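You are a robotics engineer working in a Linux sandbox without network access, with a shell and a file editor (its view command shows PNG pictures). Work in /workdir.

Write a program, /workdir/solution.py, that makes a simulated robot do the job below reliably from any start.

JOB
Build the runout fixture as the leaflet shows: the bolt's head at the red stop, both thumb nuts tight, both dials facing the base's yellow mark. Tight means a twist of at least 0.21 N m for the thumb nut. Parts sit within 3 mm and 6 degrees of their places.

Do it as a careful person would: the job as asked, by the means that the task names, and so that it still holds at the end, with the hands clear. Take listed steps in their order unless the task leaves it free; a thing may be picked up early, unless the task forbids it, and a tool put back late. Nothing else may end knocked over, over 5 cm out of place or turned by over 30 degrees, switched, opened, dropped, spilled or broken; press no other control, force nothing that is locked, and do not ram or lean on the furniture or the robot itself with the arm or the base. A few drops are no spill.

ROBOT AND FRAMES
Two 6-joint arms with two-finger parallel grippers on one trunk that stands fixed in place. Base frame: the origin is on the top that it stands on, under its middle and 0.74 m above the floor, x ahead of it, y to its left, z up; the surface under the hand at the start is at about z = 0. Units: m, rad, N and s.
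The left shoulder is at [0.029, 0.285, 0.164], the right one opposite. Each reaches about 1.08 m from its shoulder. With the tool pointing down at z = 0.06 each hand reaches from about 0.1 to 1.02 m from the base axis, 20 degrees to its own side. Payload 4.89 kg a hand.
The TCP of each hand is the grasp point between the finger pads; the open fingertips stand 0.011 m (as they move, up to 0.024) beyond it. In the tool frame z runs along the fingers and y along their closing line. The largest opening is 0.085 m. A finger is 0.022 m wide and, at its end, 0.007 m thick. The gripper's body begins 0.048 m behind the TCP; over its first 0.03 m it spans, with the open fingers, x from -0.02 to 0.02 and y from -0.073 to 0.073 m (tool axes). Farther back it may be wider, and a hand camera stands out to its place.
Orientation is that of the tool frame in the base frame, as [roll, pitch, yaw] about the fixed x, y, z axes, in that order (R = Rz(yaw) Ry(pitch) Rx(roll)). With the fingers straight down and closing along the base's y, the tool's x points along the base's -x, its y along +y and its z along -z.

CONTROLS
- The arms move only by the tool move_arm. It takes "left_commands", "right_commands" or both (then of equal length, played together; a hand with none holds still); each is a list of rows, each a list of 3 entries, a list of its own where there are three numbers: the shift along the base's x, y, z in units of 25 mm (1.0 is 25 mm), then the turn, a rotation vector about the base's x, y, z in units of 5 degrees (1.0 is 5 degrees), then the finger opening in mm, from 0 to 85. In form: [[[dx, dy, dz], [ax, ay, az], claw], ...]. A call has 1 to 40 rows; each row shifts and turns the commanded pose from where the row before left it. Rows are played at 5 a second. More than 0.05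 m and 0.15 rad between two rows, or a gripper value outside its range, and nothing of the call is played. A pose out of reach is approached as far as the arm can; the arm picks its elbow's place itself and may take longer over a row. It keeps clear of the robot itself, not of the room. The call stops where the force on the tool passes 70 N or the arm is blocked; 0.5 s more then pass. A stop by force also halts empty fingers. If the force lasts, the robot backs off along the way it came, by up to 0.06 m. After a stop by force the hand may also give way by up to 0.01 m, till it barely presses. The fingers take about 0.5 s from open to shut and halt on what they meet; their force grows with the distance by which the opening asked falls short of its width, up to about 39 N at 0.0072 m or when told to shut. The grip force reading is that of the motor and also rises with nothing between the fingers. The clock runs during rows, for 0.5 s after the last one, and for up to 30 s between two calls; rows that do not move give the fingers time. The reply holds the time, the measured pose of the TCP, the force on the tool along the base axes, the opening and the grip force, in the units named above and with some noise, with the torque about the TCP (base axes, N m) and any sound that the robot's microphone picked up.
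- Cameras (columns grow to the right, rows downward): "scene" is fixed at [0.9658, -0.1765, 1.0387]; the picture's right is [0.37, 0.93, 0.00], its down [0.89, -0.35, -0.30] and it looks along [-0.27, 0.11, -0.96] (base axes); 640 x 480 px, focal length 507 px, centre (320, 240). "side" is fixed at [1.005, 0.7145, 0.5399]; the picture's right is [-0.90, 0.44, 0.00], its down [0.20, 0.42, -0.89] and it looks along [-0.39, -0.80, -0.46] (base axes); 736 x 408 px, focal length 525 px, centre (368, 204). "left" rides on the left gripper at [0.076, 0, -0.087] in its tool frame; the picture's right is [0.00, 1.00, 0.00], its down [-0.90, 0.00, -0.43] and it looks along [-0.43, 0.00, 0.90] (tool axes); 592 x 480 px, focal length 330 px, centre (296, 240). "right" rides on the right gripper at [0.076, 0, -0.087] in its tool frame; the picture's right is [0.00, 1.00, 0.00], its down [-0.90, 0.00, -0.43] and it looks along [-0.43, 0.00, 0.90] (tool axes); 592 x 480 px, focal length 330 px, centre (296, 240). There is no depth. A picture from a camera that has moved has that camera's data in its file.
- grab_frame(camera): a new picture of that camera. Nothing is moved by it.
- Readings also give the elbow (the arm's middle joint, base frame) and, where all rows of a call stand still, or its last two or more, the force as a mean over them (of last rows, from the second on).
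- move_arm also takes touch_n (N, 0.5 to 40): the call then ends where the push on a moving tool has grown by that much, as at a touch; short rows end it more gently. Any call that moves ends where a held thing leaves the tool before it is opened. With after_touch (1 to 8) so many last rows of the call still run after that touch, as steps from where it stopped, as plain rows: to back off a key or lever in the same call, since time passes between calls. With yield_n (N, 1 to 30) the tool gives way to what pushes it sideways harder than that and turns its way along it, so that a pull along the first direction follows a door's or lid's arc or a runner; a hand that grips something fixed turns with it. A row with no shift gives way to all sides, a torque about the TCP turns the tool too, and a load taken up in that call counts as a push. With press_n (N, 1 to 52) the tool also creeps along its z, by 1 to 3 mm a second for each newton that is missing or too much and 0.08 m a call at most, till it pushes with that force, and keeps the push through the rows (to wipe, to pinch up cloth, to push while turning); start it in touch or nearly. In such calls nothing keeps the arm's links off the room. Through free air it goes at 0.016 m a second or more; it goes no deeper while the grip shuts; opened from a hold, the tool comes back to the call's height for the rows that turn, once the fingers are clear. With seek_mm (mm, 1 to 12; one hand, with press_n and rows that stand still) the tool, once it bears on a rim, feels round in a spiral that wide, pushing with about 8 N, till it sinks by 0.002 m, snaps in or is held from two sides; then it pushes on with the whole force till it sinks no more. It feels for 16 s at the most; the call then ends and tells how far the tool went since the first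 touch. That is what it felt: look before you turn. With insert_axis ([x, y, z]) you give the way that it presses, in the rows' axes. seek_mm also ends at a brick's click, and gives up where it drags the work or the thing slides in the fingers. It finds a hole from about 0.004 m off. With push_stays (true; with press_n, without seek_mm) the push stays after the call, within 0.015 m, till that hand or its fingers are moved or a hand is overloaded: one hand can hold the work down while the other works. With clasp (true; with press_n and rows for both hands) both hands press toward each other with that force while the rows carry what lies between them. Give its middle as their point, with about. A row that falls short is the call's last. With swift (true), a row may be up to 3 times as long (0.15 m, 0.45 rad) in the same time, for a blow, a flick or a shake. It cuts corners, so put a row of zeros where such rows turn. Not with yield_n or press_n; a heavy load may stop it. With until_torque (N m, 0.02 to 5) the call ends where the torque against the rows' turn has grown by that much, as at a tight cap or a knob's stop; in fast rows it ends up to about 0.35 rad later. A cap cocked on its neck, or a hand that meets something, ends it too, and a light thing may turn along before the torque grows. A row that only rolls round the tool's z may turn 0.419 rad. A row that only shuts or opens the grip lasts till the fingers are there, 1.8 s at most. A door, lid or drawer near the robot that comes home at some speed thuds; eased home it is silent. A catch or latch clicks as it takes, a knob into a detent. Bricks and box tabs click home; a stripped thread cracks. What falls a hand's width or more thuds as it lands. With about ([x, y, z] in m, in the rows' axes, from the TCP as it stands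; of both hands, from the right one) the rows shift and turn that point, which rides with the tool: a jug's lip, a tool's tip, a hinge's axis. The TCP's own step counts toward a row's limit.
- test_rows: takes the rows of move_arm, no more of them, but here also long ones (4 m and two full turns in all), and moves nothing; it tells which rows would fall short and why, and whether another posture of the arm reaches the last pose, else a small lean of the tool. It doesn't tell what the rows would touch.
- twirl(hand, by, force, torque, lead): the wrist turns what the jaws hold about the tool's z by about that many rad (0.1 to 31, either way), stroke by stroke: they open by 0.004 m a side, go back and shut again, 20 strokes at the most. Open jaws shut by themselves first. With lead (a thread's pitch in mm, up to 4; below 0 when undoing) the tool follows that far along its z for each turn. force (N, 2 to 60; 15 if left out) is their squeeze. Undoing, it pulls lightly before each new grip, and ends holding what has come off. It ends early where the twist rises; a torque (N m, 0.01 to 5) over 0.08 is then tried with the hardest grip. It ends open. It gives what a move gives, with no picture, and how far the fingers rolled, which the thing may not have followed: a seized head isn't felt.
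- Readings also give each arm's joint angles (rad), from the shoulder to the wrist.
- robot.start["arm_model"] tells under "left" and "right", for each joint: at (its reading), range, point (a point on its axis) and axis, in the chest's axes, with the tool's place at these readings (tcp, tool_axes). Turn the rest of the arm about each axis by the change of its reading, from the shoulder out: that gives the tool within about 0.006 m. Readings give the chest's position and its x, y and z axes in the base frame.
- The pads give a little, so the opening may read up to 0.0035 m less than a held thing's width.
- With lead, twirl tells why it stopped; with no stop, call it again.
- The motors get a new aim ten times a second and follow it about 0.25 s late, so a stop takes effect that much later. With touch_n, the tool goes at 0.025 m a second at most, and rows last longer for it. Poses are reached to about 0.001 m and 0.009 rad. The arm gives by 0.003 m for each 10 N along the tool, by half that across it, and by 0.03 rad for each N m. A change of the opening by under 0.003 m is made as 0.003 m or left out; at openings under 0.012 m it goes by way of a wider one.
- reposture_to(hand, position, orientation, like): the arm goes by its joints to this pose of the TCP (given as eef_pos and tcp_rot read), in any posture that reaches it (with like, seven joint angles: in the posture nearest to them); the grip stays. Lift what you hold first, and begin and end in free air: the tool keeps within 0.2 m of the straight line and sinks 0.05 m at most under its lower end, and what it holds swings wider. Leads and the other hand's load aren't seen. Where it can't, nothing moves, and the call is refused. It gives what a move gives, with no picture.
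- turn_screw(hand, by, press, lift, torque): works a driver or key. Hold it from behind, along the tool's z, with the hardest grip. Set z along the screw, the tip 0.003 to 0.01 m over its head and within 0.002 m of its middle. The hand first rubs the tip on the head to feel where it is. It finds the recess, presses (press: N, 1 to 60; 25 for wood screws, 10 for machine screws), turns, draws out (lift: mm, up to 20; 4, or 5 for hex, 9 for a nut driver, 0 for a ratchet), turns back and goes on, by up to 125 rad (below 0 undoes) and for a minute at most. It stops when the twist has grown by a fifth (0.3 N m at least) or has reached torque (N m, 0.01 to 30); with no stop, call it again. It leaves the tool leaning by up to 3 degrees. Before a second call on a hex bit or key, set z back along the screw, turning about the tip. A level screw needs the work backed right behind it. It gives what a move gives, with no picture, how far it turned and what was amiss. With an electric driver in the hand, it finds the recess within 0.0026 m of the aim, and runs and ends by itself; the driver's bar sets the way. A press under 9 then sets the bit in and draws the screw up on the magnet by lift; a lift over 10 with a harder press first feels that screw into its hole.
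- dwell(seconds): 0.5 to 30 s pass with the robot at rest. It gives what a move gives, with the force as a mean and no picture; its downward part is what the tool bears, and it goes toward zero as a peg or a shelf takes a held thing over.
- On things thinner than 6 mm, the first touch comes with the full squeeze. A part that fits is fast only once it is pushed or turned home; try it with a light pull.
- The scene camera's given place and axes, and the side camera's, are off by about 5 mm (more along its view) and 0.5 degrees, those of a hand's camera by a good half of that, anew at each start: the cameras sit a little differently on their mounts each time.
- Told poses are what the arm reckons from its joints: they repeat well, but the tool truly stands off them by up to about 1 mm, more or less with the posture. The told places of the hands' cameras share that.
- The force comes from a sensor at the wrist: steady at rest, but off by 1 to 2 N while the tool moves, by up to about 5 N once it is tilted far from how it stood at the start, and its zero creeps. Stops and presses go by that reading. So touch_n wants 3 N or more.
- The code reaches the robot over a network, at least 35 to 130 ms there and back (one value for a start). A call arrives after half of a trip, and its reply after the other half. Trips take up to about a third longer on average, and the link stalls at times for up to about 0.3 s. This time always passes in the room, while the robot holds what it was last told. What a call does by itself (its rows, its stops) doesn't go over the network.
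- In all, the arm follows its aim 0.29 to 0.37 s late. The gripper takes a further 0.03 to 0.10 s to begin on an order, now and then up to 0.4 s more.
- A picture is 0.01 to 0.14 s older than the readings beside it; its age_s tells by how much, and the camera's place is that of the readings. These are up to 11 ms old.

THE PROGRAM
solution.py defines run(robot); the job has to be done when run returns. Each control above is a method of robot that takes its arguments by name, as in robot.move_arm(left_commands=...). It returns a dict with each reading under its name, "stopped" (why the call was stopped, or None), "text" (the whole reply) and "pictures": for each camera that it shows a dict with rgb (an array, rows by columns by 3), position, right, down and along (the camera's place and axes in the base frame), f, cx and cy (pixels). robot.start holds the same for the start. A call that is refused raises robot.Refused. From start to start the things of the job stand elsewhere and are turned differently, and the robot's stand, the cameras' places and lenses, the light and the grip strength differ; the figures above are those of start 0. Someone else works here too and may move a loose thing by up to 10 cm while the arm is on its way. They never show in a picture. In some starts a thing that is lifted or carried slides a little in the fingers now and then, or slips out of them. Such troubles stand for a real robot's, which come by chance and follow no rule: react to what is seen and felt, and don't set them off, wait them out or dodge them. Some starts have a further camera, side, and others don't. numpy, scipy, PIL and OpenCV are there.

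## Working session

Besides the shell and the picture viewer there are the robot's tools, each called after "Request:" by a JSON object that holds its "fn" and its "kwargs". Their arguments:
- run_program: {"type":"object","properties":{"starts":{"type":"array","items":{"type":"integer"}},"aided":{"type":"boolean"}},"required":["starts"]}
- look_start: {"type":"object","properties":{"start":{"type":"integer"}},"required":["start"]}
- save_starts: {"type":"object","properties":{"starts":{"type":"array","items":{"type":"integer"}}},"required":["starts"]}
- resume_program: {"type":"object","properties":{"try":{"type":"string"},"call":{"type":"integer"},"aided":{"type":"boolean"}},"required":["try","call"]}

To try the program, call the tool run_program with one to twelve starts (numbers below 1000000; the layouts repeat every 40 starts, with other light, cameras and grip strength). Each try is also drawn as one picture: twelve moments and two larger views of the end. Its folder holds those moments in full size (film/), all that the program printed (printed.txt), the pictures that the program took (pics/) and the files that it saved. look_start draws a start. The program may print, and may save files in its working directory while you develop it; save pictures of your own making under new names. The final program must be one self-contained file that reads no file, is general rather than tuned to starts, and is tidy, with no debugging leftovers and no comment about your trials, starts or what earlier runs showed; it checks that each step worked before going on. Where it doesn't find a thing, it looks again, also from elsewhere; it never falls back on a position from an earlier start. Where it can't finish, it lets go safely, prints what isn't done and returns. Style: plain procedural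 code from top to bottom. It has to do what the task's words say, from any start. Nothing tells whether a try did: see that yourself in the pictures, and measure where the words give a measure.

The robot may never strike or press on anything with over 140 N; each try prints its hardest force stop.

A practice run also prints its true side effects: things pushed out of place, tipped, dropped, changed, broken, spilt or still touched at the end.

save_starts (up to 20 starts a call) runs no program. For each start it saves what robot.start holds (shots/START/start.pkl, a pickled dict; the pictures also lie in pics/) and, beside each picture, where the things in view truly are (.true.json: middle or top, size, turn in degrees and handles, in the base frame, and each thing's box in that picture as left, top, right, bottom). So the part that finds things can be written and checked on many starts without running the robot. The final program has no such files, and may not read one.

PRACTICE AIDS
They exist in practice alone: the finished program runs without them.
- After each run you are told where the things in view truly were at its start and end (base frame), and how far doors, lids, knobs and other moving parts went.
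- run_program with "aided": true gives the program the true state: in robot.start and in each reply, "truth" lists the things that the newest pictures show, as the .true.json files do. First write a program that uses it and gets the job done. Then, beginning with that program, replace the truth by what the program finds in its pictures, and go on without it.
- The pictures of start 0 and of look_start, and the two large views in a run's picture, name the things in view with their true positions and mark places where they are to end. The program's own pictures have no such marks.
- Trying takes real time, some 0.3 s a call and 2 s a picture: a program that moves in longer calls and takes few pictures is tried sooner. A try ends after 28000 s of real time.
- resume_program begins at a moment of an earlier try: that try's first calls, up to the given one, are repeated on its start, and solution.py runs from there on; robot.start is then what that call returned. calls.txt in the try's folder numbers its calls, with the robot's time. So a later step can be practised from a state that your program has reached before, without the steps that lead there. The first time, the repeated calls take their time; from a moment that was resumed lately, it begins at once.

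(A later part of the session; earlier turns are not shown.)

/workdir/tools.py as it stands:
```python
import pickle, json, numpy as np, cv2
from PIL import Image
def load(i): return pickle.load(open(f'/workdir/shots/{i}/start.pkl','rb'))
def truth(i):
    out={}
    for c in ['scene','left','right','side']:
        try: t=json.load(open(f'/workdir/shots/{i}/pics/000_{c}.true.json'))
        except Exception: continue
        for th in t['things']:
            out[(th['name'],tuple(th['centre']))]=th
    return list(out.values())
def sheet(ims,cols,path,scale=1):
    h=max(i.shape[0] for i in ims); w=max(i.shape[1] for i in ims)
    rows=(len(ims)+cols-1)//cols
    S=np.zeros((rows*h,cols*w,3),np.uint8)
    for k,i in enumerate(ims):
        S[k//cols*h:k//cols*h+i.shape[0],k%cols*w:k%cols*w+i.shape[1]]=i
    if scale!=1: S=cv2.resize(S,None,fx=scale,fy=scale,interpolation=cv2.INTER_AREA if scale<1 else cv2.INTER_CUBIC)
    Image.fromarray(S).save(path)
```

View /workdir/tmp/a.png

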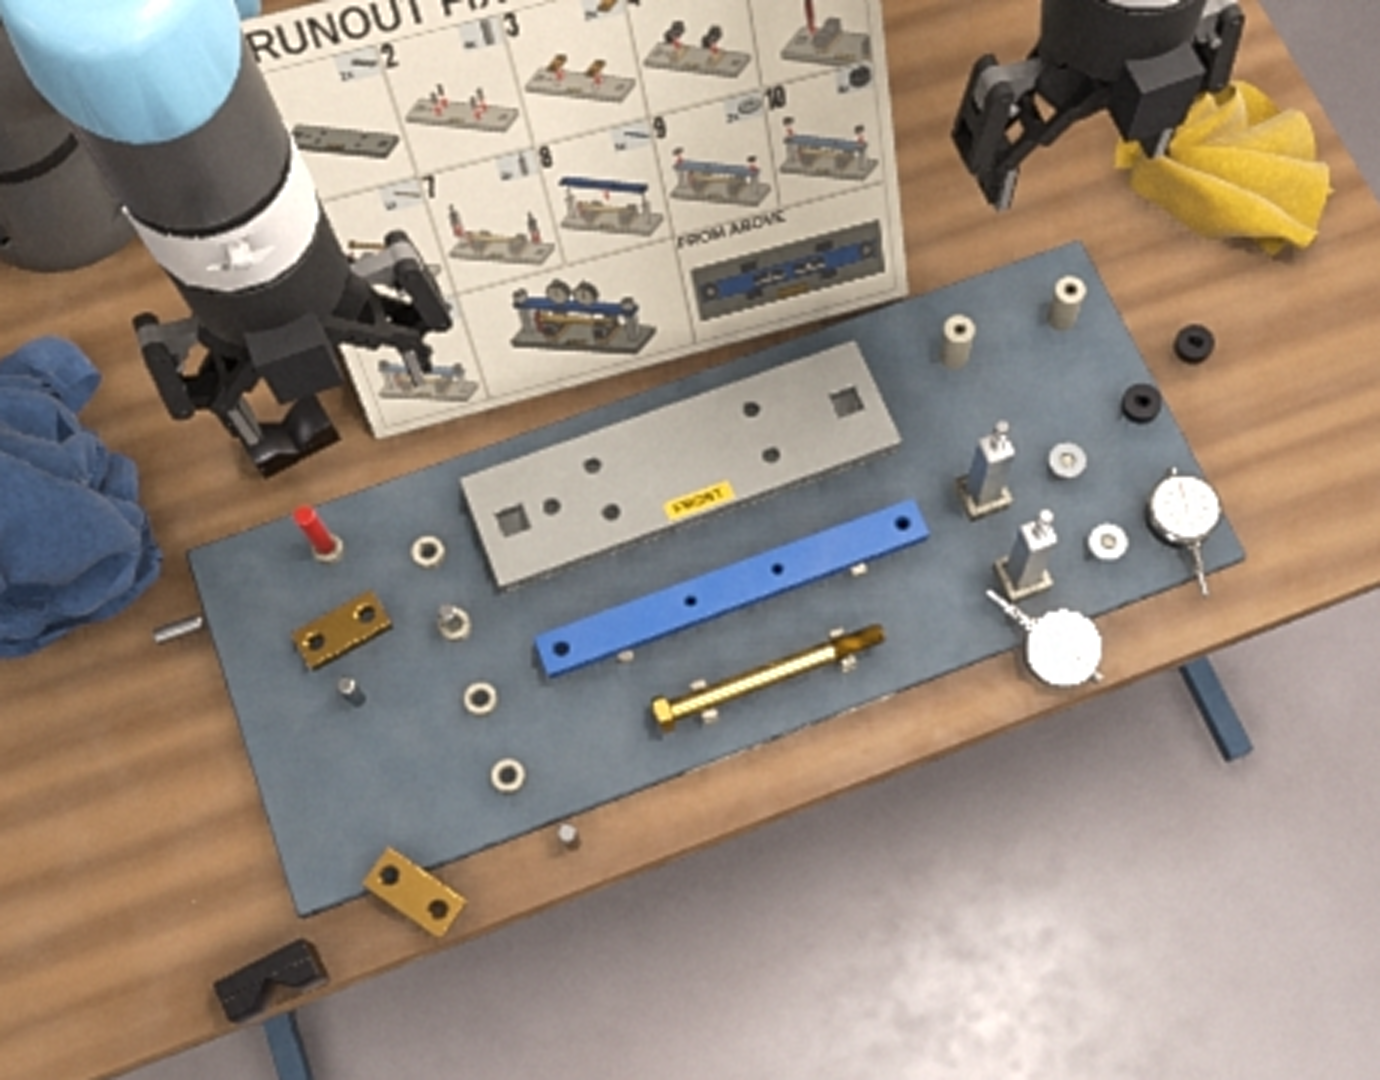

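View /workdir/tmp/b.png

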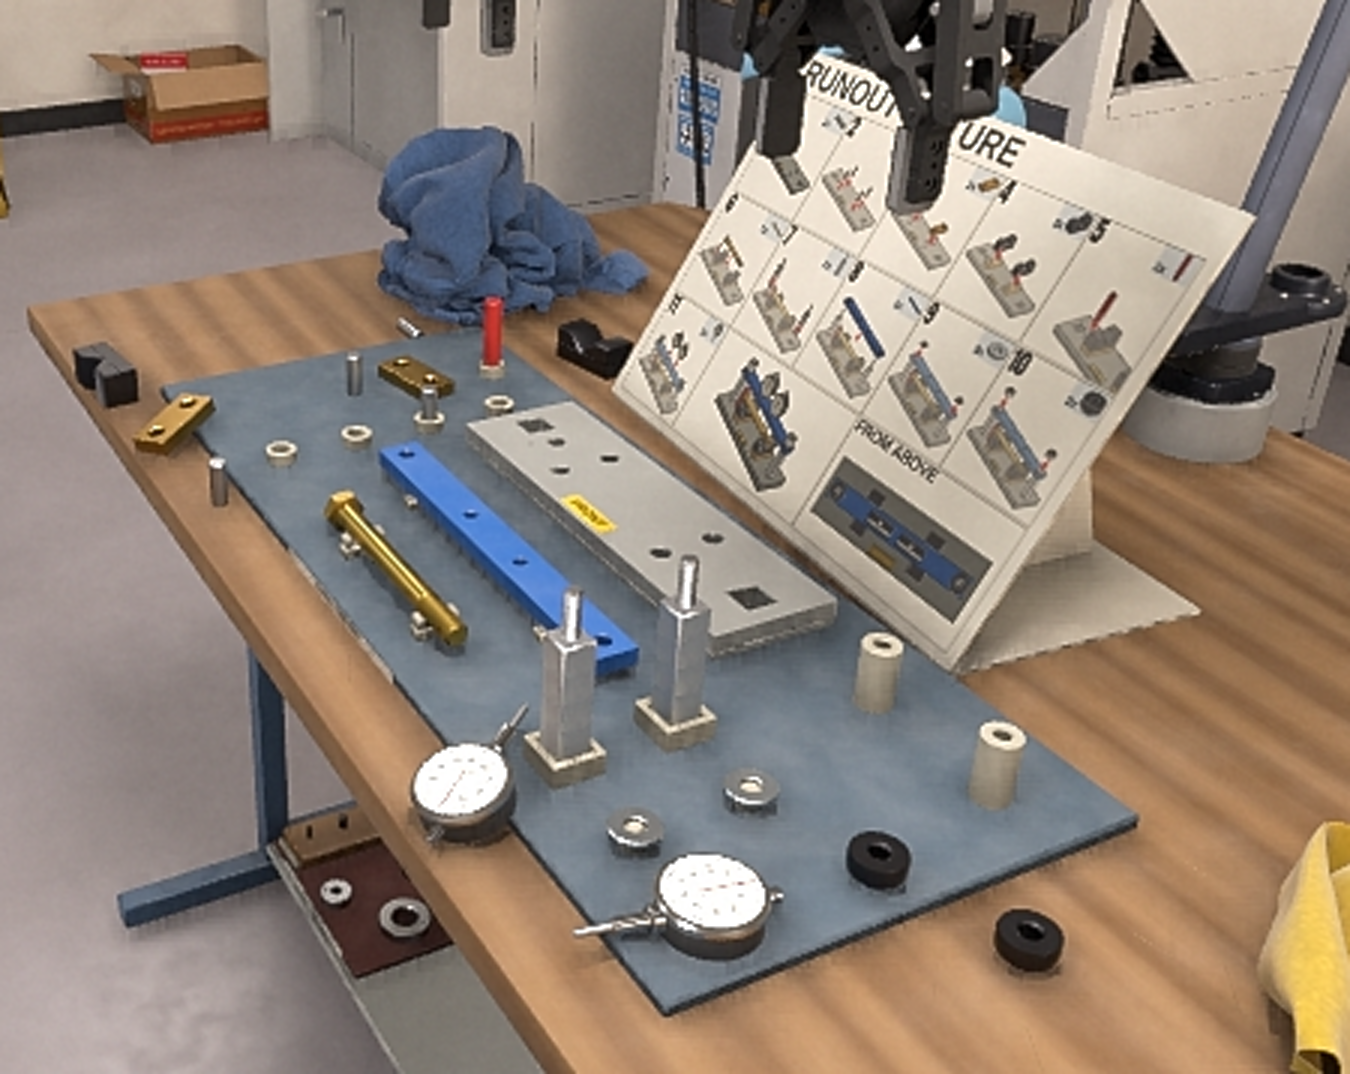

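View /workdir/tmp/c.png

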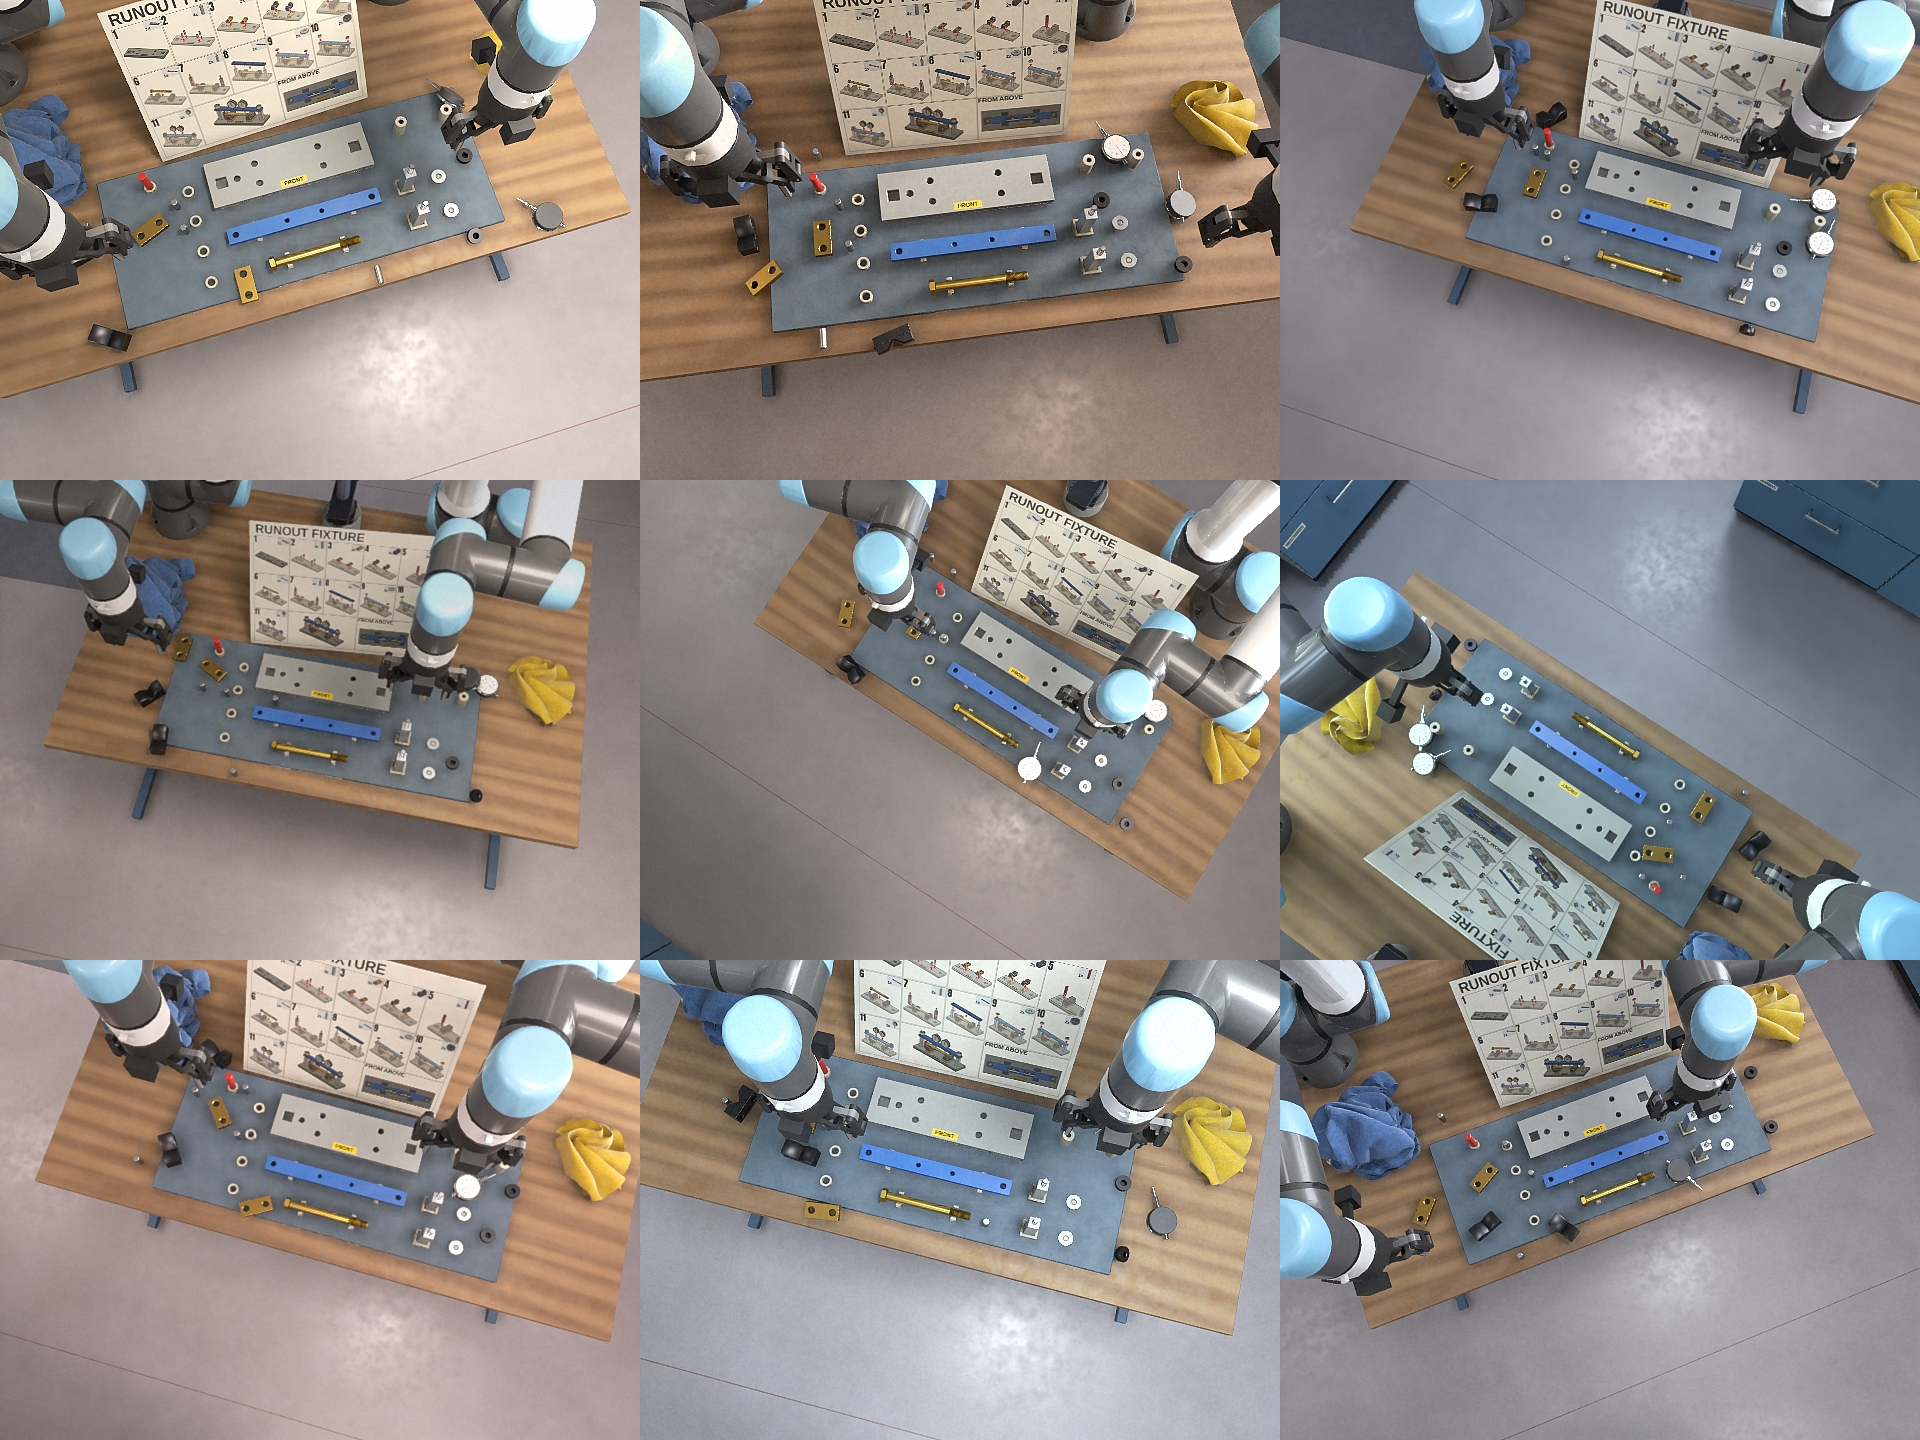

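```bash
cd /workdir; python3 -c "
from tools import *
import collections
D=collections.defaultdict(list)
for i in range(40):
    for t in truth(i): D[t['name']].append((i,t))
for n,l in D.items():
    print('==',n,len(l),l[0][1]['size'], set(k for _,t in l for k in t))
    if n in ('dowel pin',): 
        c=collections.Counter((t['tilt'],t['centre'][2]) for _,t in l); print(c); continue
    c=collections.Counter((t['tilt'],t['centre'][2]) for _,t in l); print(sorted(c.items()))
    C=np.array([t['centre'] for _,t in l]); print(C.min(0),C.max(0))
C=np.array([t['centre'] for _,t in D['dowel pin']]); print(C.min(0),C.max(0))
for i,t in D['gauge bridge']: print(i,t['centre'],t['yaw'], list(load(i)['pictures']), load(i)['chest position'], load(i)['left_eef_pos'], load(i)['right_eef_pos'])
"
```

```text
== dowel pin 160 [0.012, 0.012, 0.034] {'name', 'foot_top_z', 'centre', 'size', 'box', 'yaw', 'tilt'}
Counter({(0, 0.027): 113, (0, 0.017): 40, (90, 0.006): 7})
== riser block 80 [0.03, 0.064, 0.012] {'name', 'foot_top_z', 'centre', 'size', 'box', 'yaw', 'tilt'}
[((0, 0.006), 14), ((0, 0.016), 57), ((12, 0.013), 1), ((14, 0.012), 2), ((14, 0.015), 1), ((17, 0.011), 1), ((21, 0.011), 1), ((21, 0.016), 1), ((22, 0.011), 1), ((23, 0.012), 1)]
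[ 0.218 -0.484  0.006] [ 0.709 -0.022  0.016]
== vee block 80 [0.03, 0.064, 0.028] {'name', 'foot_top_z', 'centre', 'size', 'box', 'yaw', 'tilt'}
[((0, 0.014), 32), ((0, 0.024), 21), ((9, 0.019), 1), ((9, 0.02), 1), ((10, 0.019), 1), ((10, 0.02), 3), ((11, 0.02), 1), ((12, 0.021), 3), ((13, 0.02), 2), ((13, 0.021), 1), ((13, 0.022), 1), ((14, 0.022), 1), ((16, 0.023), 1), ((19, 0.023), 1), ((26, 0.019), 2), ((29, 0.02), 1), ((30, 0.02), 2), ((90, 0.015), 5)]
[ 0.306 -0.528  0.014] [0.726 0.108 0.024]
== end stop 40 [0.014, 0.014, 0.064] {'name', 'foot_top_z', 'centre', 'size', 'box', 'yaw', 'tilt'}
[((0, 0.042), 40)]
[ 0.39  -0.362  0.042] [ 0.44  -0.162  0.042]
== long test bolt 40 [0.024, 0.028, 0.17] {'name', 'foot_top_z', 'centre', 'size', 'box', 'yaw', 'tilt'}
[((90, 0.026), 40)]
[ 0.6   -0.1    0.026] [0.651 0.1   0.026]
== gauge bridge 40 [0.29, 0.03, 0.012] {'name', 'foot_top_z', 'centre', 'size', 'box', 'yaw', 'tilt'}
[((0, 0.024), 40)]
[ 0.52  -0.1    0.024] [0.589 0.1   0.024]
== square column 80 [0.02, 0.02, 0.11] {'name', 'foot_top_z', 'centre', 'size', 'box', 'yaw', 'tilt'}
[((0, 0.065), 80)]
[0.525 0.097 0.065] [0.646 0.297 0.065]
== thick washer 79 [0.026, 0.026, 0.004] {'name', 'foot_top_z', 'centre', 'size', 'box', 'yaw', 'tilt'}
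[((0, 0.02), 79)]
[0.525 0.165 0.02 ] [0.645 0.365 0.02 ]
== dial gauge 41 [0.054, 0.019, 0.102] {'name', 'foot_top_z', 'centre', 'size', 'box', 'yaw', 'tilt'}
[((75, 0.014), 1), ((75, 0.024), 1), ((86, 0.01), 1), ((89, 0.011), 1), ((90, 0.01), 6), ((90, 0.02), 26), ((95, 0.019), 1), ((102, 0.019), 3), ((104, 0.019), 1)]
[0.352 0.026 0.01 ] [0.693 0.528 0.024]
[ 0.304 -0.525  0.006] [0.734 0.201 0.027]
0 [0.58, -0.05, 0.024] 90.0 ['scene', 'right', 'left', 'side'] [-0.0003, -0.0002, 0.164] [0.5331, 0.1748, 0.3339] [0.5047, -0.2455, 0.3096]
1 [0.53, 0.1, 0.024] 90.0 ['scene', 'right', 'left', 'side'] [0.0, 0.0, 0.1639] [0.5586, 0.3748, 0.2699] [0.6022, -0.2087, 0.3368]
2 [0.53, 0.1, 0.024] 90.0 ['scene', 'right', 'left', 'side'] [-0.0, -0.0, 0.1642] [0.6486, 0.4316, 0.2971] [0.5295, -0.1867, 0.3472]
3 [0.53, 0.1, 0.024] 90.0 ['scene', 'right', 'left', 'side'] [-0.0, -0.0002, 0.1639] [0.4922, 0.2701, 0.3316] [0.5288, -0.1875, 0.2666]
4 [0.58, 0.05, 0.024] 90.0 ['scene', 'right', 'left', 'side'] [0.0001, -0.0002, 0.1639] [0.6063, 0.2434, 0.3369] [0.6167, -0.274, 0.3434]
5 [0.53, 0.1, 0.024] 90.0 ['scene', 'right', 'left', 'side'] [0.0, -0.0, 0.164] [0.4992, 0.2557, 0.2538] [0.5432, -0.1407, 0.3346]
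6 [0.58, -0.1, 0.024] 90.0 ['scene', 'right', 'left', 'side'] [0.0, -0.0, 0.1639] [0.5454, 0.1313, 0.3501] [0.5653, -0.4758, 0.3604]
7 [0.58, 0.05, 0.024] 90.0 ['scene', 'right', 'left', 'side'] [0.0001, -0.0001, 0.164] [0.5645, 0.2215, 0.3314] [0.5552, -0.2213, 0.328]
8 [0.58, -0.1, 0.024] 90.0 ['scene', 'right', 'left', 'side'] [0.0, 0.0, 0.1641] [0.5429, 0.1412, 0.3163] [0.6123, -0.2556, 0.2658]
9 [0.53, 0.1, 0.024] 90.0 ['scene', 'right', 'left', 'side'] [-0.0001, 0.0, 0.1639] [0.551, 0.2362, 0.2648] [0.6365, -0.2965, 0.3224]
10 [0.53, -0.1, 0.024] 90.0 ['scene', 'right', 'left', 'side'] [-0.0002, -0.0, 0.164] [0.5606, 0.0191, 0.3463] [0.5488, -0.5051, 0.3046]
11 [0.53, 0.1, 0.024] 90.0 ['scene', 'right', 'left', 'side'] [-0.0, -0.0001, 0.164] [0.525, 0.2856, 0.3363] [0.5439, -0.1381, 0.2666]
12 [0.58, -0.05, 0.024] 90.0 ['scene', 'right', 'left', 'side'] [-0.0001, -0.0, 0.1638] [0.5928, 0.1748, 0.269] [0.5505, -0.387, 0.3163]
13 [0.58, -0.05, 0.024] 90.0 ['scene', 'right', 'left', 'side'] [0.0, -0.0001, 0.1641] [0.552, 0.1012, 0.267] [0.5454, -0.3768, 0.3513]
14 [0.53, -0.1, 0.024] 90.0 ['scene', 'right', 'left', 'side'] [-0.0002, -0.0001, 0.1642] [0.5487, 0.1171, 0.2873] [0.59, -0.4079, 0.2732]
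15 [0.53, 0.1, 0.024] 90.0 ['scene', 'right', 'left', 'side'] [0.0001, -0.0, 0.1642] [0.6252, 0.3435, 0.261] [0.5412, -0.1449, 0.3603]
16 [0.53, -0.1, 0.024] 90.0 ['scene', 'right', 'left', 'side'] [-0.0001, 0.0, 0.1639] [0.5462, 0.1286, 0.2855] [0.6273, -0.4244, 0.3207]
17 [0.58, 0.05, 0.024] 90.0 ['scene', 'right', 'left', 'side'] [-0.0002, -0.0, 0.1637] [0.5076, 0.2389, 0.2952] [0.543, -0.1453, 0.2814]
18 [0.58, 0.05, 0.024] 90.0 ['scene', 'right', 'left', 'side'] [0.0, -0.0001, 0.1641] [0.5061, 0.2418, 0.2669] [0.5166, -0.2194, 0.3597]
19 [0.589, -0.077, 0.024] 94.0 ['scene', 'right', 'left', 'side'] [0.0001, 0.0, 0.1639] [0.5481, 0.12, 0.291] [0.5534, -0.3884, 0.3565]
20 [0.53, 0.1, 0.024] 90.0 ['scene', 'right', 'left', 'side'] [-0.0001, -0.0001, 0.164] [0.6495, 0.3197, 0.3153] [0.5384, -0.159, 0.2945]
21 [0.53, -0.1, 0.024] 90.0 ['scene', 'right', 'left', 'side'] [-0.0001, 0.0001, 0.1641] [0.5566, 0.0683, 0.3087] [0.4788, -0.4309, 0.2798]
22 [0.53, -0.1, 0.024] 90.0 ['scene', 'right', 'left', 'side'] [0.0, -0.0002, 0.1639] [0.5493, 0.1129, 0.3034] [0.5105, -0.3835, 0.3608]
23 [0.53, 0.1, 0.024] 90.0 ['scene', 'right', 'left', 'side'] [-0.0001, -0.0, 0.1639] [0.5231, 0.2031, 0.3398] [0.5113, -0.231, 0.2992]
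24 [0.52, 0.082, 0.024] -90.0 ['scene', 'right', 'left', 'side'] [-0.0002, -0.0001, 0.1639] [0.6032, 0.3647, 0.2949] [0.5373, -0.1628, 0.3008]
25 [0.58, -0.05, 0.024] 90.0 ['scene', 'right', 'left', 'side'] [0.0, -0.0001, 0.1639] [0.5209, 0.2088, 0.3154] [0.5351, -0.2736, 0.311]
26 [0.58, 0.05, 0.024] 90.0 ['scene', 'right', 'left', 'side'] [0.0002, -0.0, 0.1641] [0.5926, 0.3232, 0.2674] [0.5639, -0.2076, 0.2682]
27 [0.58, -0.05, 0.024] 90.0 ['scene', 'right', 'left', 'side'] [0.0, -0.0001, 0.1639] [0.5504, 0.1068, 0.2825] [0.4848, -0.343, 0.2544]
28 [0.58, -0.05, 0.024] 90.0 ['scene', 'right', 'left', 'side'] [0.0002, -0.0, 0.1639] [0.5406, 0.1489, 0.302] [0.5193, -0.213, 0.3336]
29 [0.58, -0.05, 0.024] 90.0 ['scene', 'right', 'left', 'side'] [-0.0, -0.0001, 0.1639] [0.5513, 0.1009, 0.313] [0.6573, -0.41, 0.2906]
30 [0.58, -0.1, 0.024] 90.0 ['scene', 'right', 'left', 'side'] [0.0, 0.0001, 0.1638] [0.5596, 0.044, 0.3392] [0.516, -0.3225, 0.2761]
31 [0.53, 0.1, 0.024] 90.0 ['scene', 'right', 'left', 'side'] [0.0001, -0.0001, 0.1643] [0.64, 0.3723, 0.2836] [0.6459, -0.3035, 0.2882]
32 [0.53, 0.1, 0.024] 90.0 ['scene', 'right', 'left', 'side'] [-0.0002, 0.0, 0.1639] [0.5645, 0.3175, 0.2798] [0.636, -0.2018, 0.2727]
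33 [0.58, 0.05, 0.024] 90.0 ['scene', 'right', 'left', 'side'] [-0.0, -0.0002, 0.1638] [0.5753, 0.3822, 0.289] [0.5311, -0.1804, 0.3448]
34 [0.58, -0.05, 0.024] 90.0 ['scene', 'right', 'left', 'side'] [-0.0001, -0.0, 0.164] [0.5513, 0.0998, 0.325] [0.559, -0.3515, 0.359]
35 [0.53, 0.1, 0.024] 90.0 ['scene', 'right', 'left', 'side'] [-0.0001, 0.0001, 0.1639] [0.6179, 0.4109, 0.2606] [0.5392, -0.1566, 0.2526]
36 [0.58, 0.05, 0.024] 90.0 ['scene', 'right', 'left', 'side'] [0.0001, 0.0, 0.164] [0.5421, 0.2962, 0.3459] [0.5136, -0.2259, 0.3249]
37 [0.58, 0.05, 0.024] 90.0 ['scene', 'right', 'left', 'side'] [0.0001, -0.0, 0.1638] [0.5776, 0.2071, 0.3308] [0.5338, -0.2614, 0.2543]
38 [0.58, 0.05, 0.024] 90.0 ['scene', 'right', 'left', 'side'] [0.0, 0.0002, 0.164] [0.6312, 0.3176, 0.264] [0.5402, -0.1522, 0.3343]
39 [0.58, -0.05, 0.024] 90.0 ['scene', 'right', 'left', 'side'] [-0.0001, -0.0, 0.1641] [0.6514, 0.2361, 0.2585] [0.5541, -0.3137, 0.2939]
```

Request:
{"fn": "look_start", "kwargs": {"start": 1}}

```text
time: 0.0
left_eef_pos: [0.5586, 0.3748, 0.2699]
left_tcp_rot: [-3.142, 0.0, 3.142]
left_wrist_force: [0.0, 0.0, 0.0]
left_ft_torque: [0.0, 0.0, 0.0]
left_gripper_width: 0.0851
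left_grasp_force: 0.0
left_joint angles: [-0.182, -0.005, 0.0, 1.773, 1.768, 1.571, -0.182]
left_elbow: [0.059, 0.413, 0.5891]
right_eef_pos: [0.6022, -0.2087, 0.3368]
right_tcp_rot: [-3.142, 0.0, -3.141]
right_wrist_force: [0.0, 0.0, 0.0]
right_ft_torque: [0.0, 0.0, 0.0]
right_gripper_width: 0.0851
right_grasp_force: 0.0
right_joint angles: [0.14, 0.176, 0.0, 1.405, 1.58, 1.571, 0.138]
right_elbow: [0.1331, -0.4029, 0.5831]
chest position: [0.0, 0.0, 0.1639]
chest axes: [[1.0, 0.0, 0.0], [0.0, 1.0, 0.0], [0.0, 0.0, 1.0]]
pictures: runs/003_start1/pics/000_scene.png, runs/003_start1/pics/000_right.png, runs/003_start1/pics/000_left.png, runs/003_start1/pics/000_side.png
```

```bash
cd /workdir; python3 -c "
from tools import *
sheet([load(i)['pictures']['scene']['rgb'] for i in range(10,19)],3,'tmp/c.png',1)
sheet([load(i)['pictures']['side']['rgb'] for i in range(1,9)],2,'tmp/d.png',1.25)
"
```

```text
(no output)
```

View /workdir/tmp/d.png

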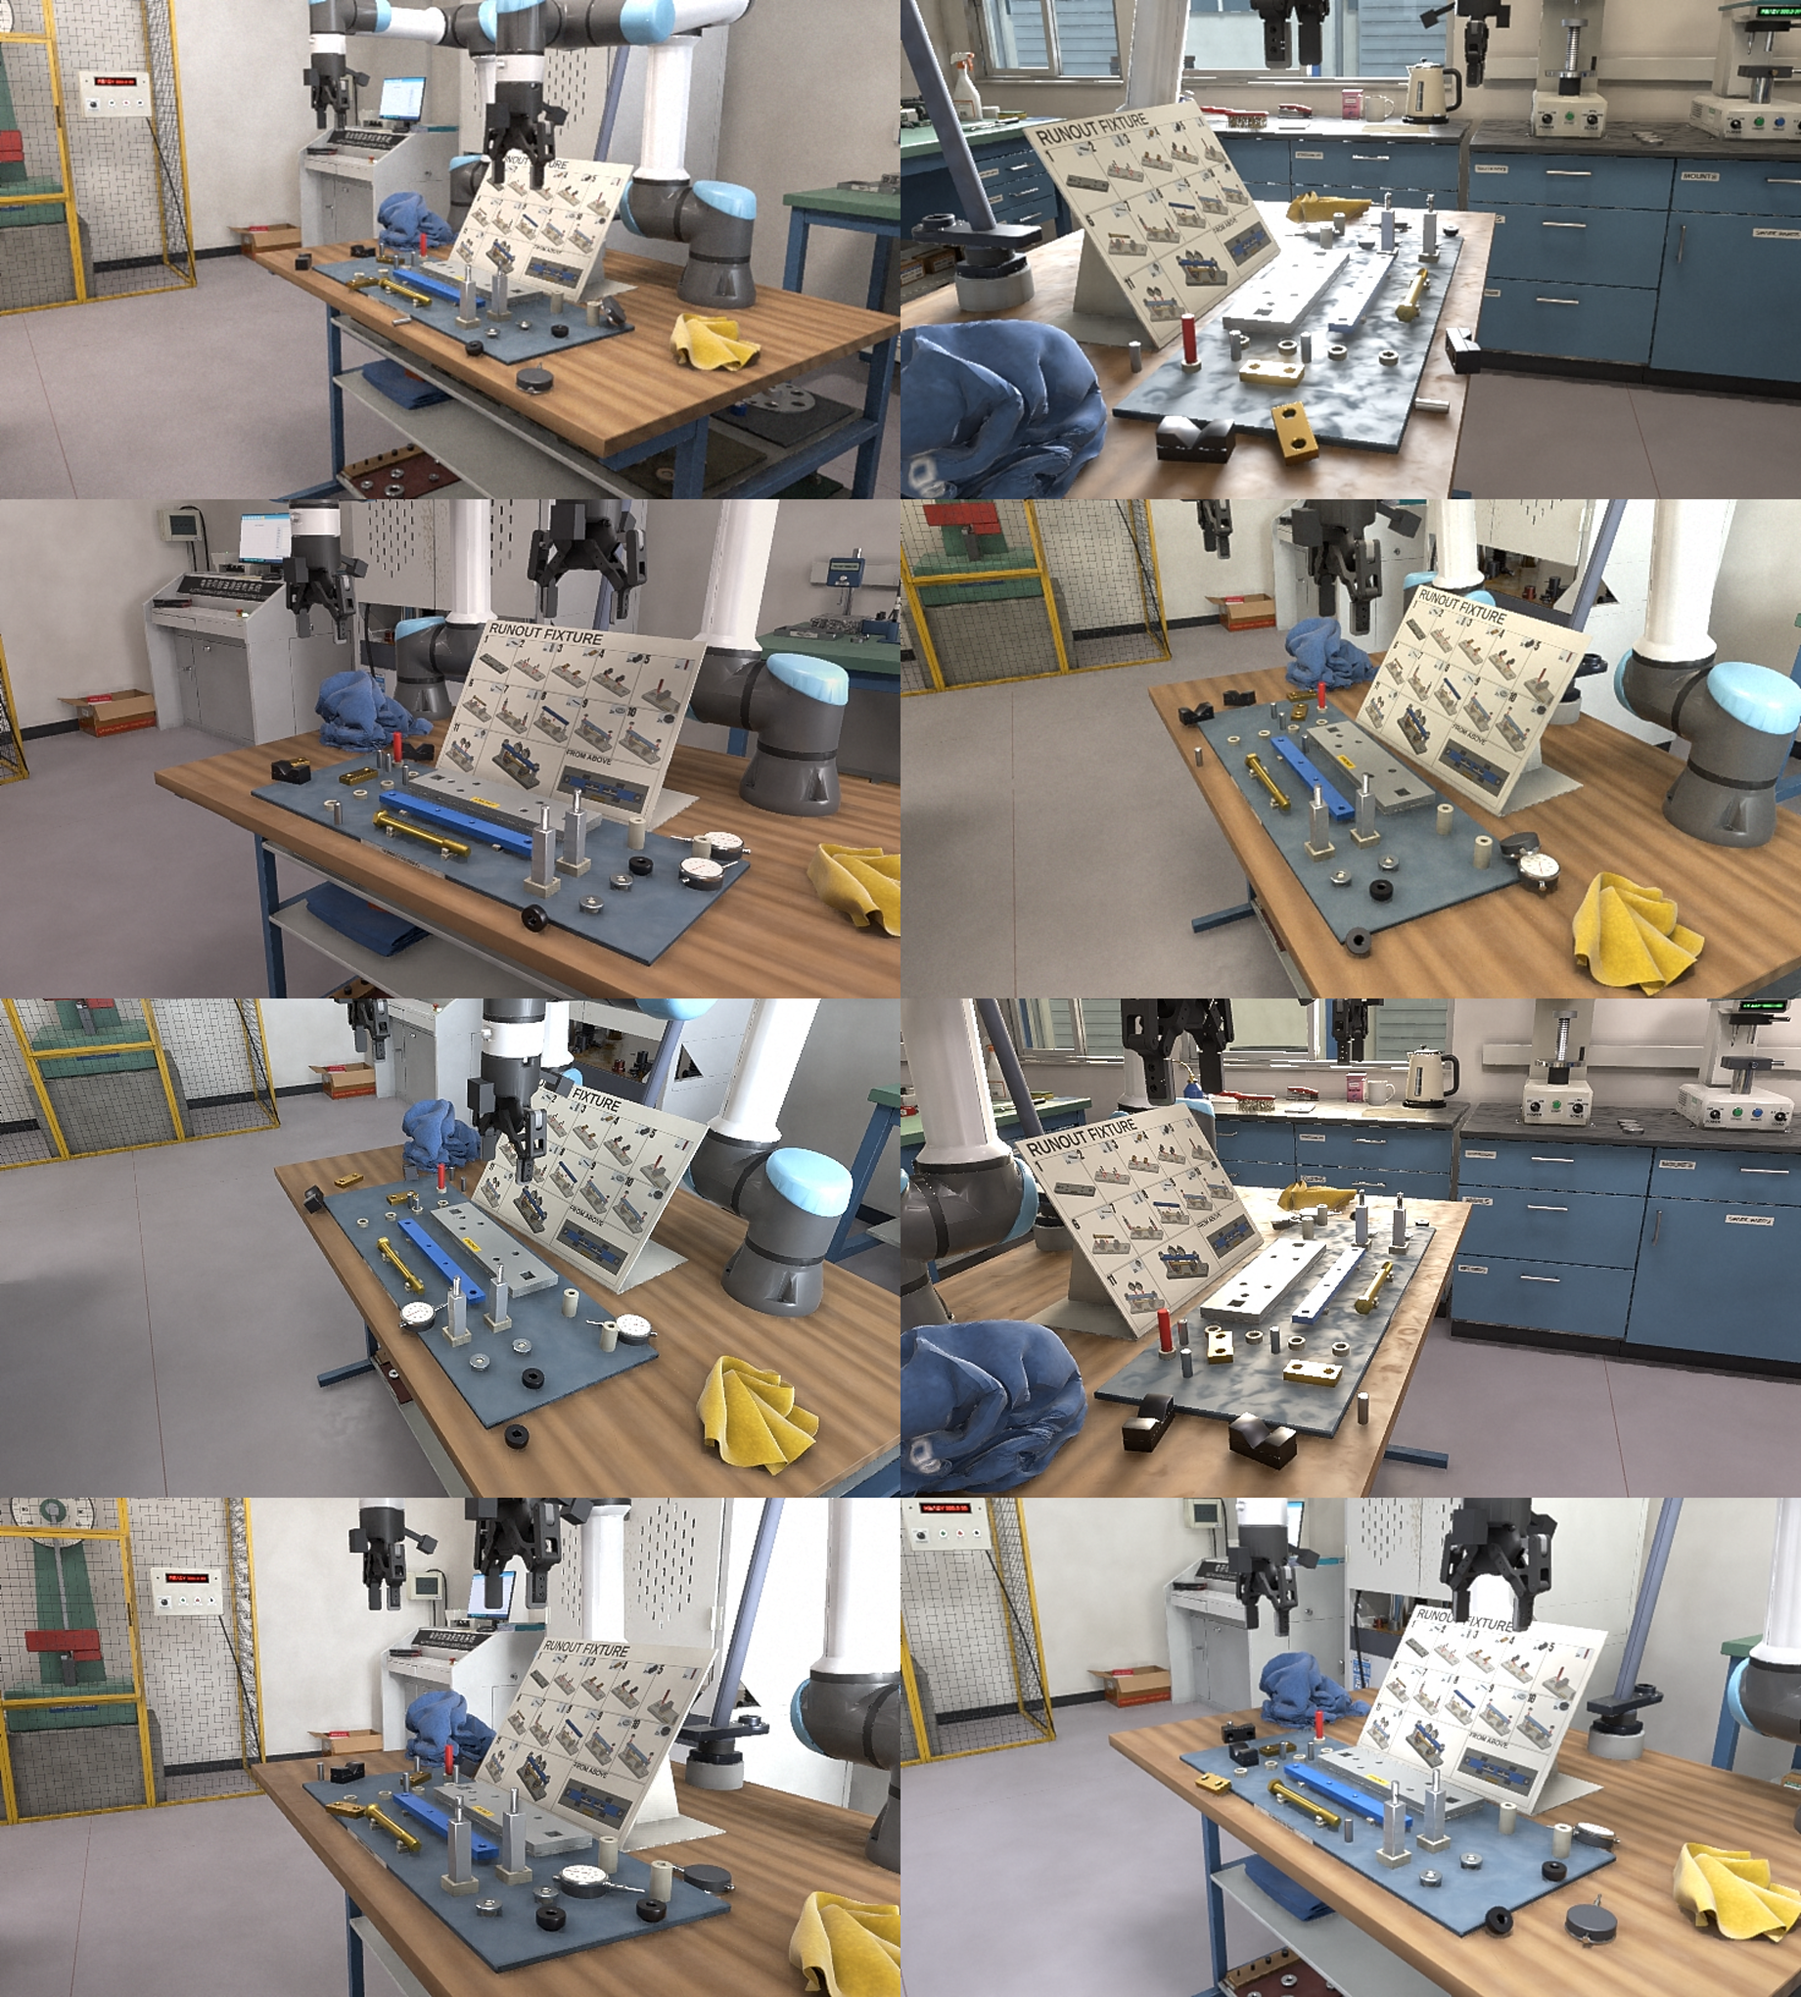

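View /workdir/runs/003_start1/pics/000_scene.png

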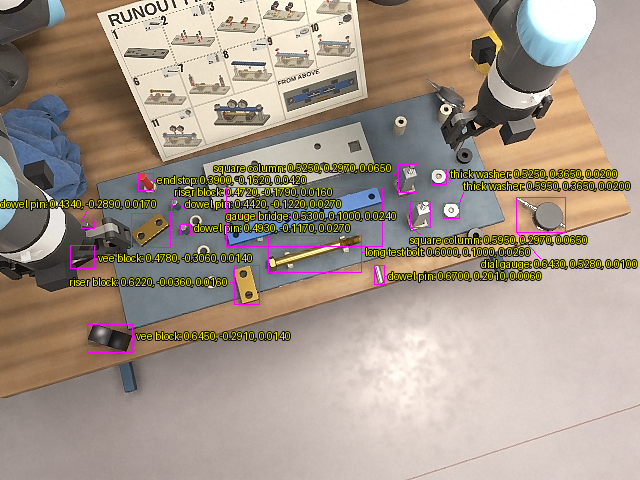

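```bash
cd /workdir; pip list 2>/dev/null | head -50; which gcc g++ cc; cat > solution.py <<'E'
import numpy as np, pickle, time
from scipy.spatial.transform import Rotation as Rot
S={}
def pose(h): 
    r=S['r']; return np.array(r[h+'_eef_pos']), Rot.from_euler('xyz',r[h+'_tcp_rot']).as_matrix()
DOWN=np.diag([-1.,1,-1])
def ori(yaw=0,pitch=0):
    return Rot.from_euler('z',yaw,degrees=True).as_matrix()@Rot.from_euler('y',pitch,degrees=True).as_matrix()@DOWN
def go(robot,h,p,R,claw=85):
    p0,R0=pose(h); d=np.array(p)-p0; w=Rot.from_matrix(R@R0.T).as_rotvec()
    n=int(max(np.linalg.norm(d)/0.04,np.linalg.norm(w)/0.14))+1
    rows=[[list(d/n/0.025),list(np.degrees(w)/n/5),claw]]*n
    t=time.time()
    S['r']=robot.move_arm(**{h+'_commands':rows})
    print(h,np.round(p,3),n,'err',np.round(pose(h)[0]-p,4),S['r']['stopped'],list(S['r'].get('pictures',{})),round(time.time()-t,2),S['r']['time'])
def snap(robot,h):
    t=time.time()
    r=robot.grab_frame(camera=h); S['r']=r if h+'_eef_pos' in r else S['r']
    S.setdefault('pics',[]).append((h,r['pictures'][h],pose(h) if h in('left','right') else None))
    print('snap',round(time.time()-t,2),r.get('time'),r['pictures'][h]['age_s'])
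    return r
def run(robot):
    S['r']=robot.start
    print([a for a in dir(robot) if not a.startswith('_')])
    go(robot,'left',[0.53,0.3,0.33],ori())
    print(S['r']['text'])
    go(robot,'right',[0.52,-0.15,0.30],ori(90))
    go(robot,'right',[0.50,-0.05,0.25],ori(180,-25))
    r=snap(robot,'right'); print(r['text'])
    snap(robot,'side')
    for y in (-0.15,-0.05,0.05):
        for x,z in ((0.37,0.26),(0.42,0.19),(0.46,0.13)):
            go(robot,'right',[x,y,z],ori(180,-25)); snap(robot,'right')
    go(robot,'right',[0.52,-0.15,0.30],ori(90))
    go(robot,'right',[0.52,-0.15,0.30],ori(0))
    for p in ([0.48,-0.15,0.1],[0.48,-0.05,0.1],[0.58,-0.15,0.1],[0.65,-0.08,0.1],[0.53,-0.3,0.11],[0.70,-0.33,0.08],[0.72,-0.43,0.08],[0.45,-0.42,0.1]):
        go(robot,'right',p,ori(0)); snap(robot,'right')
    snap(robot,'side');snap(robot,'scene')
    for p in ([0.6,0.15,0.16],[0.69,0.15,0.15],[0.66,0.27,0.06],[0.58,0.3,0.06],[0.47,0.25,0.1]):
        go(robot,'left',p,ori(0)); snap(robot,'left')
    snap(robot,'side');snap(robot,'scene')
    pickle.dump(S['pics'],open('pics.pkl','wb'))
E
```

```text
which: no gcc in (/usr/local/sbin:/usr/local/bin:/usr/sbin:/usr/bin:/sbin:/bin)
which: no g++ in (/usr/local/sbin:/usr/local/bin:/usr/sbin:/usr/bin:/sbin:/bin)
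which: no cc in (/usr/local/sbin:/usr/local/bin:/usr/sbin:/usr/bin:/sbin:/bin)
```

Request:
{"fn": "run_program", "kwargs": {"starts": [0], "aided": true}}

```text
start 0: the program ran to its end; ended at 55 s after 55 calls; force stops 0; side effects: none; picture: runs/004_start0/film.png
truly, at the start (base frame, m): dowel pin middle [0.707, -0.22, 0.017], turned 122.0 degrees; dowel pin middle [0.456, -0.431, 0.006], turned 180.0 degrees; dowel pin middle [0.53, -0.245, 0.027], turned 90.0 degrees; dowel pin middle [0.556, -0.326, 0.027], turned -42.0 degrees; riser block middle [0.703, -0.33, 0.013], turned 123.0 degrees; vee block middle [0.726, -0.436, 0.015], turned -174.0 degrees; riser block middle [0.505, -0.32, 0.016], turned 10.0 degrees; vee block middle [0.342, -0.312, 0.014], turned -170.0 degrees; end stop middle [0.44, -0.312, 0.042], turned 90.0 degrees; long test bolt middle [0.65, -0.05, 0.026], turned 180.0 degrees; gauge bridge middle [0.58, -0.05, 0.024], turned 90.0 degrees; square column middle [0.645, 0.147, 0.065], turned 90.0 degrees; thick washer middle [0.645, 0.215, 0.02], turned 90.0 degrees; square column middle [0.575, 0.147, 0.065], turned 90.0 degrees; thick washer middle [0.575, 0.215, 0.02], turned 90.0 degrees; dial gauge middle [0.693, 0.142, 0.019], turned -59.0 degrees
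truly, at the end (base frame, m): dowel pin middle [0.707, -0.22, 0.017], turned 122.0 degrees; dowel pin middle [0.456, -0.431, 0.006], turned 180.0 degrees; dowel pin middle [0.53, -0.245, 0.027], turned 90.0 degrees; dowel pin middle [0.556, -0.326, 0.027], turned -42.0 degrees; riser block middle [0.703, -0.33, 0.013], turned 123.0 degrees; vee block middle [0.726, -0.436, 0.015], turned -174.0 degrees; riser block middle [0.505, -0.32, 0.016], turned 10.0 degrees; vee block middle [0.342, -0.312, 0.014], turned -170.0 degrees; end stop middle [0.44, -0.312, 0.042], turned 90.0 degrees; long test bolt middle [0.65, -0.05, 0.026], turned 180.0 degrees; gauge bridge middle [0.58, -0.05, 0.024], turned 90.0 degrees; square column middle [0.645, 0.147, 0.065], turned 90.0 degrees; thick washer middle [0.645, 0.215, 0.02], turned 90.0 degrees; square column middle [0.575, 0.147, 0.065], turned 90.0 degrees; thick washer middle [0.575, 0.215, 0.02], turned 90.0 degrees; dial gauge middle [0.693, 0.142, 0.019], turned -59.0 degrees
 ] 12 err [ 0.      0.0006 -0.0001] None [] 2.13 4.8
right [ 0.5  -0.05  0.25] 12 err [-0.0005  0.0004 -0.0002] None [] 2.02 8.0
snap 0.64 None 0.045
taken
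snap 0.46 None 0.114
right [ 0.37 -0.15  0.26] 5 err [-0.0001 -0.0003 -0.0006] None [] 1.18 10.1
snap 0.54 None 0.022
right [ 0.42 -0.15  0.19] 3 err [-0.0001 -0.0002  0.    ] None [] 0.91 11.7
snap 0.45 None 0.018
right [ 0.46 -0.15  0.13] 2 err [ 0.001   0.0007 -0.0004] None [] 0.78 13.0
snap 0.52 None 0.043
right [ 0.37 -0.05  0.26] 5 err [-0.001  -0.0002  0.001 ] None [] 1.22 15.0
snap 0.45 None 0.047
right [ 0.42 -0.05  0.19] 3 err [0.0007 0.     0.0001] None [] 0.94 16.6
snap 0.46 None 0.033
right [ 0.46 -0.05  0.13] 2 err [ 0.0002 -0.0001 -0.0002] None [] 0.9 17.9
snap 0.47 None 0.03
right [0.37 0.05 0.26] 5 err [-0.001   0.0004  0.    ] None [] 1.3 19.9
snap 0.47 None 0.038
right [0.42 0.05 0.19] 3 err [ 0.0012 -0.0009 -0.0005] None [] 1.23 21.6
snap 0.45 None 0.024
right [0.46 0.05 0.13] 2 err [-0.0004  0.0007  0.0003] None [] 0.83 22.9
snap 0.43 None 0.025
right [ 0.52 -0.15  0.3 ] 12 err [-0.0007  0.     -0.0003] None [] 2.15 26.3
right [ 0.52 -0.15  0.3 ] 12 err [ 0.0011 -0.0001 -0.0008] None [] 2.19 29.5
right [ 0.48 -0.15  0.1 ] 6 err [-0.0004 -0.0001  0.0002] None [] 1.33 31.5
snap 0.56 None 0.046
right [ 0.48 -0.05  0.1 ] 3 err [-0.0001  0.0008  0.0001] None [] 0.98 33.1
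snap 0.47 None 0.045
right [ 0.58 -0.15  0.1 ] 4 err [-0.0003 -0.0003 -0.0002] None [] 1.07 35.0
snap 0.45 None 0.041
right [ 0.65 -0.08  0.1 ] 3 err [0.0003 0.0003 0.0002] None [] 1.06 36.7
snap 0.53 None 0.03
right [ 0.53 -0.3   0.11] 7 err [-0.001  -0.0005 -0.0002] None [] 1.44 39.1
snap 0.45 None 0.022
right [ 0.7  -0.33  0.08] 5 err [ 0.0011 -0.0002  0.    ] None [] 1.22 41.0
snap 0.45 None 0.03
right [ 0.72 -0.43  0.08] 3 err [-0.0008  0.0002  0.0001] None [] 1.0 42.6
snap 0.53 None 0.03
right [ 0.45 -0.42  0.1 ] 7 err [-0.0002  0.0001 -0.0007] None [] 1.51 44.9
snap 0.46 None 0.026
snap 0.53 None 0.085
snap 0.42 None 0.084
left [0.6  0.15 0.16] 6 err [-0.0006  0.     -0.0003] None [] 1.43 47.3
snap 0.57 None 0.033
left [0.69 0.15 0.15] 3 err [ 0.      0.0001 -0.0002] None [] 1.05 49.0
snap 0.5 None 0.033
left [0.66 0.27 0.06] 4 err [0.     0.0002 0.0012] None [] 1.29 50.9
snap 0.62 None 0.021
left [0.58 0.3  0.06] 3 err [-0.0005  0.     -0.0006] None [] 1.1 52.6
snap 0.5 None 0.03
left [0.47 0.25 0.1 ] 4 err [ 0.0008 -0.0002  0.0005] None [] 1.21 54.4
snap 0.49 None 0.042
snap 0.58 None 0.092
snap 0.44 None 0.101
```

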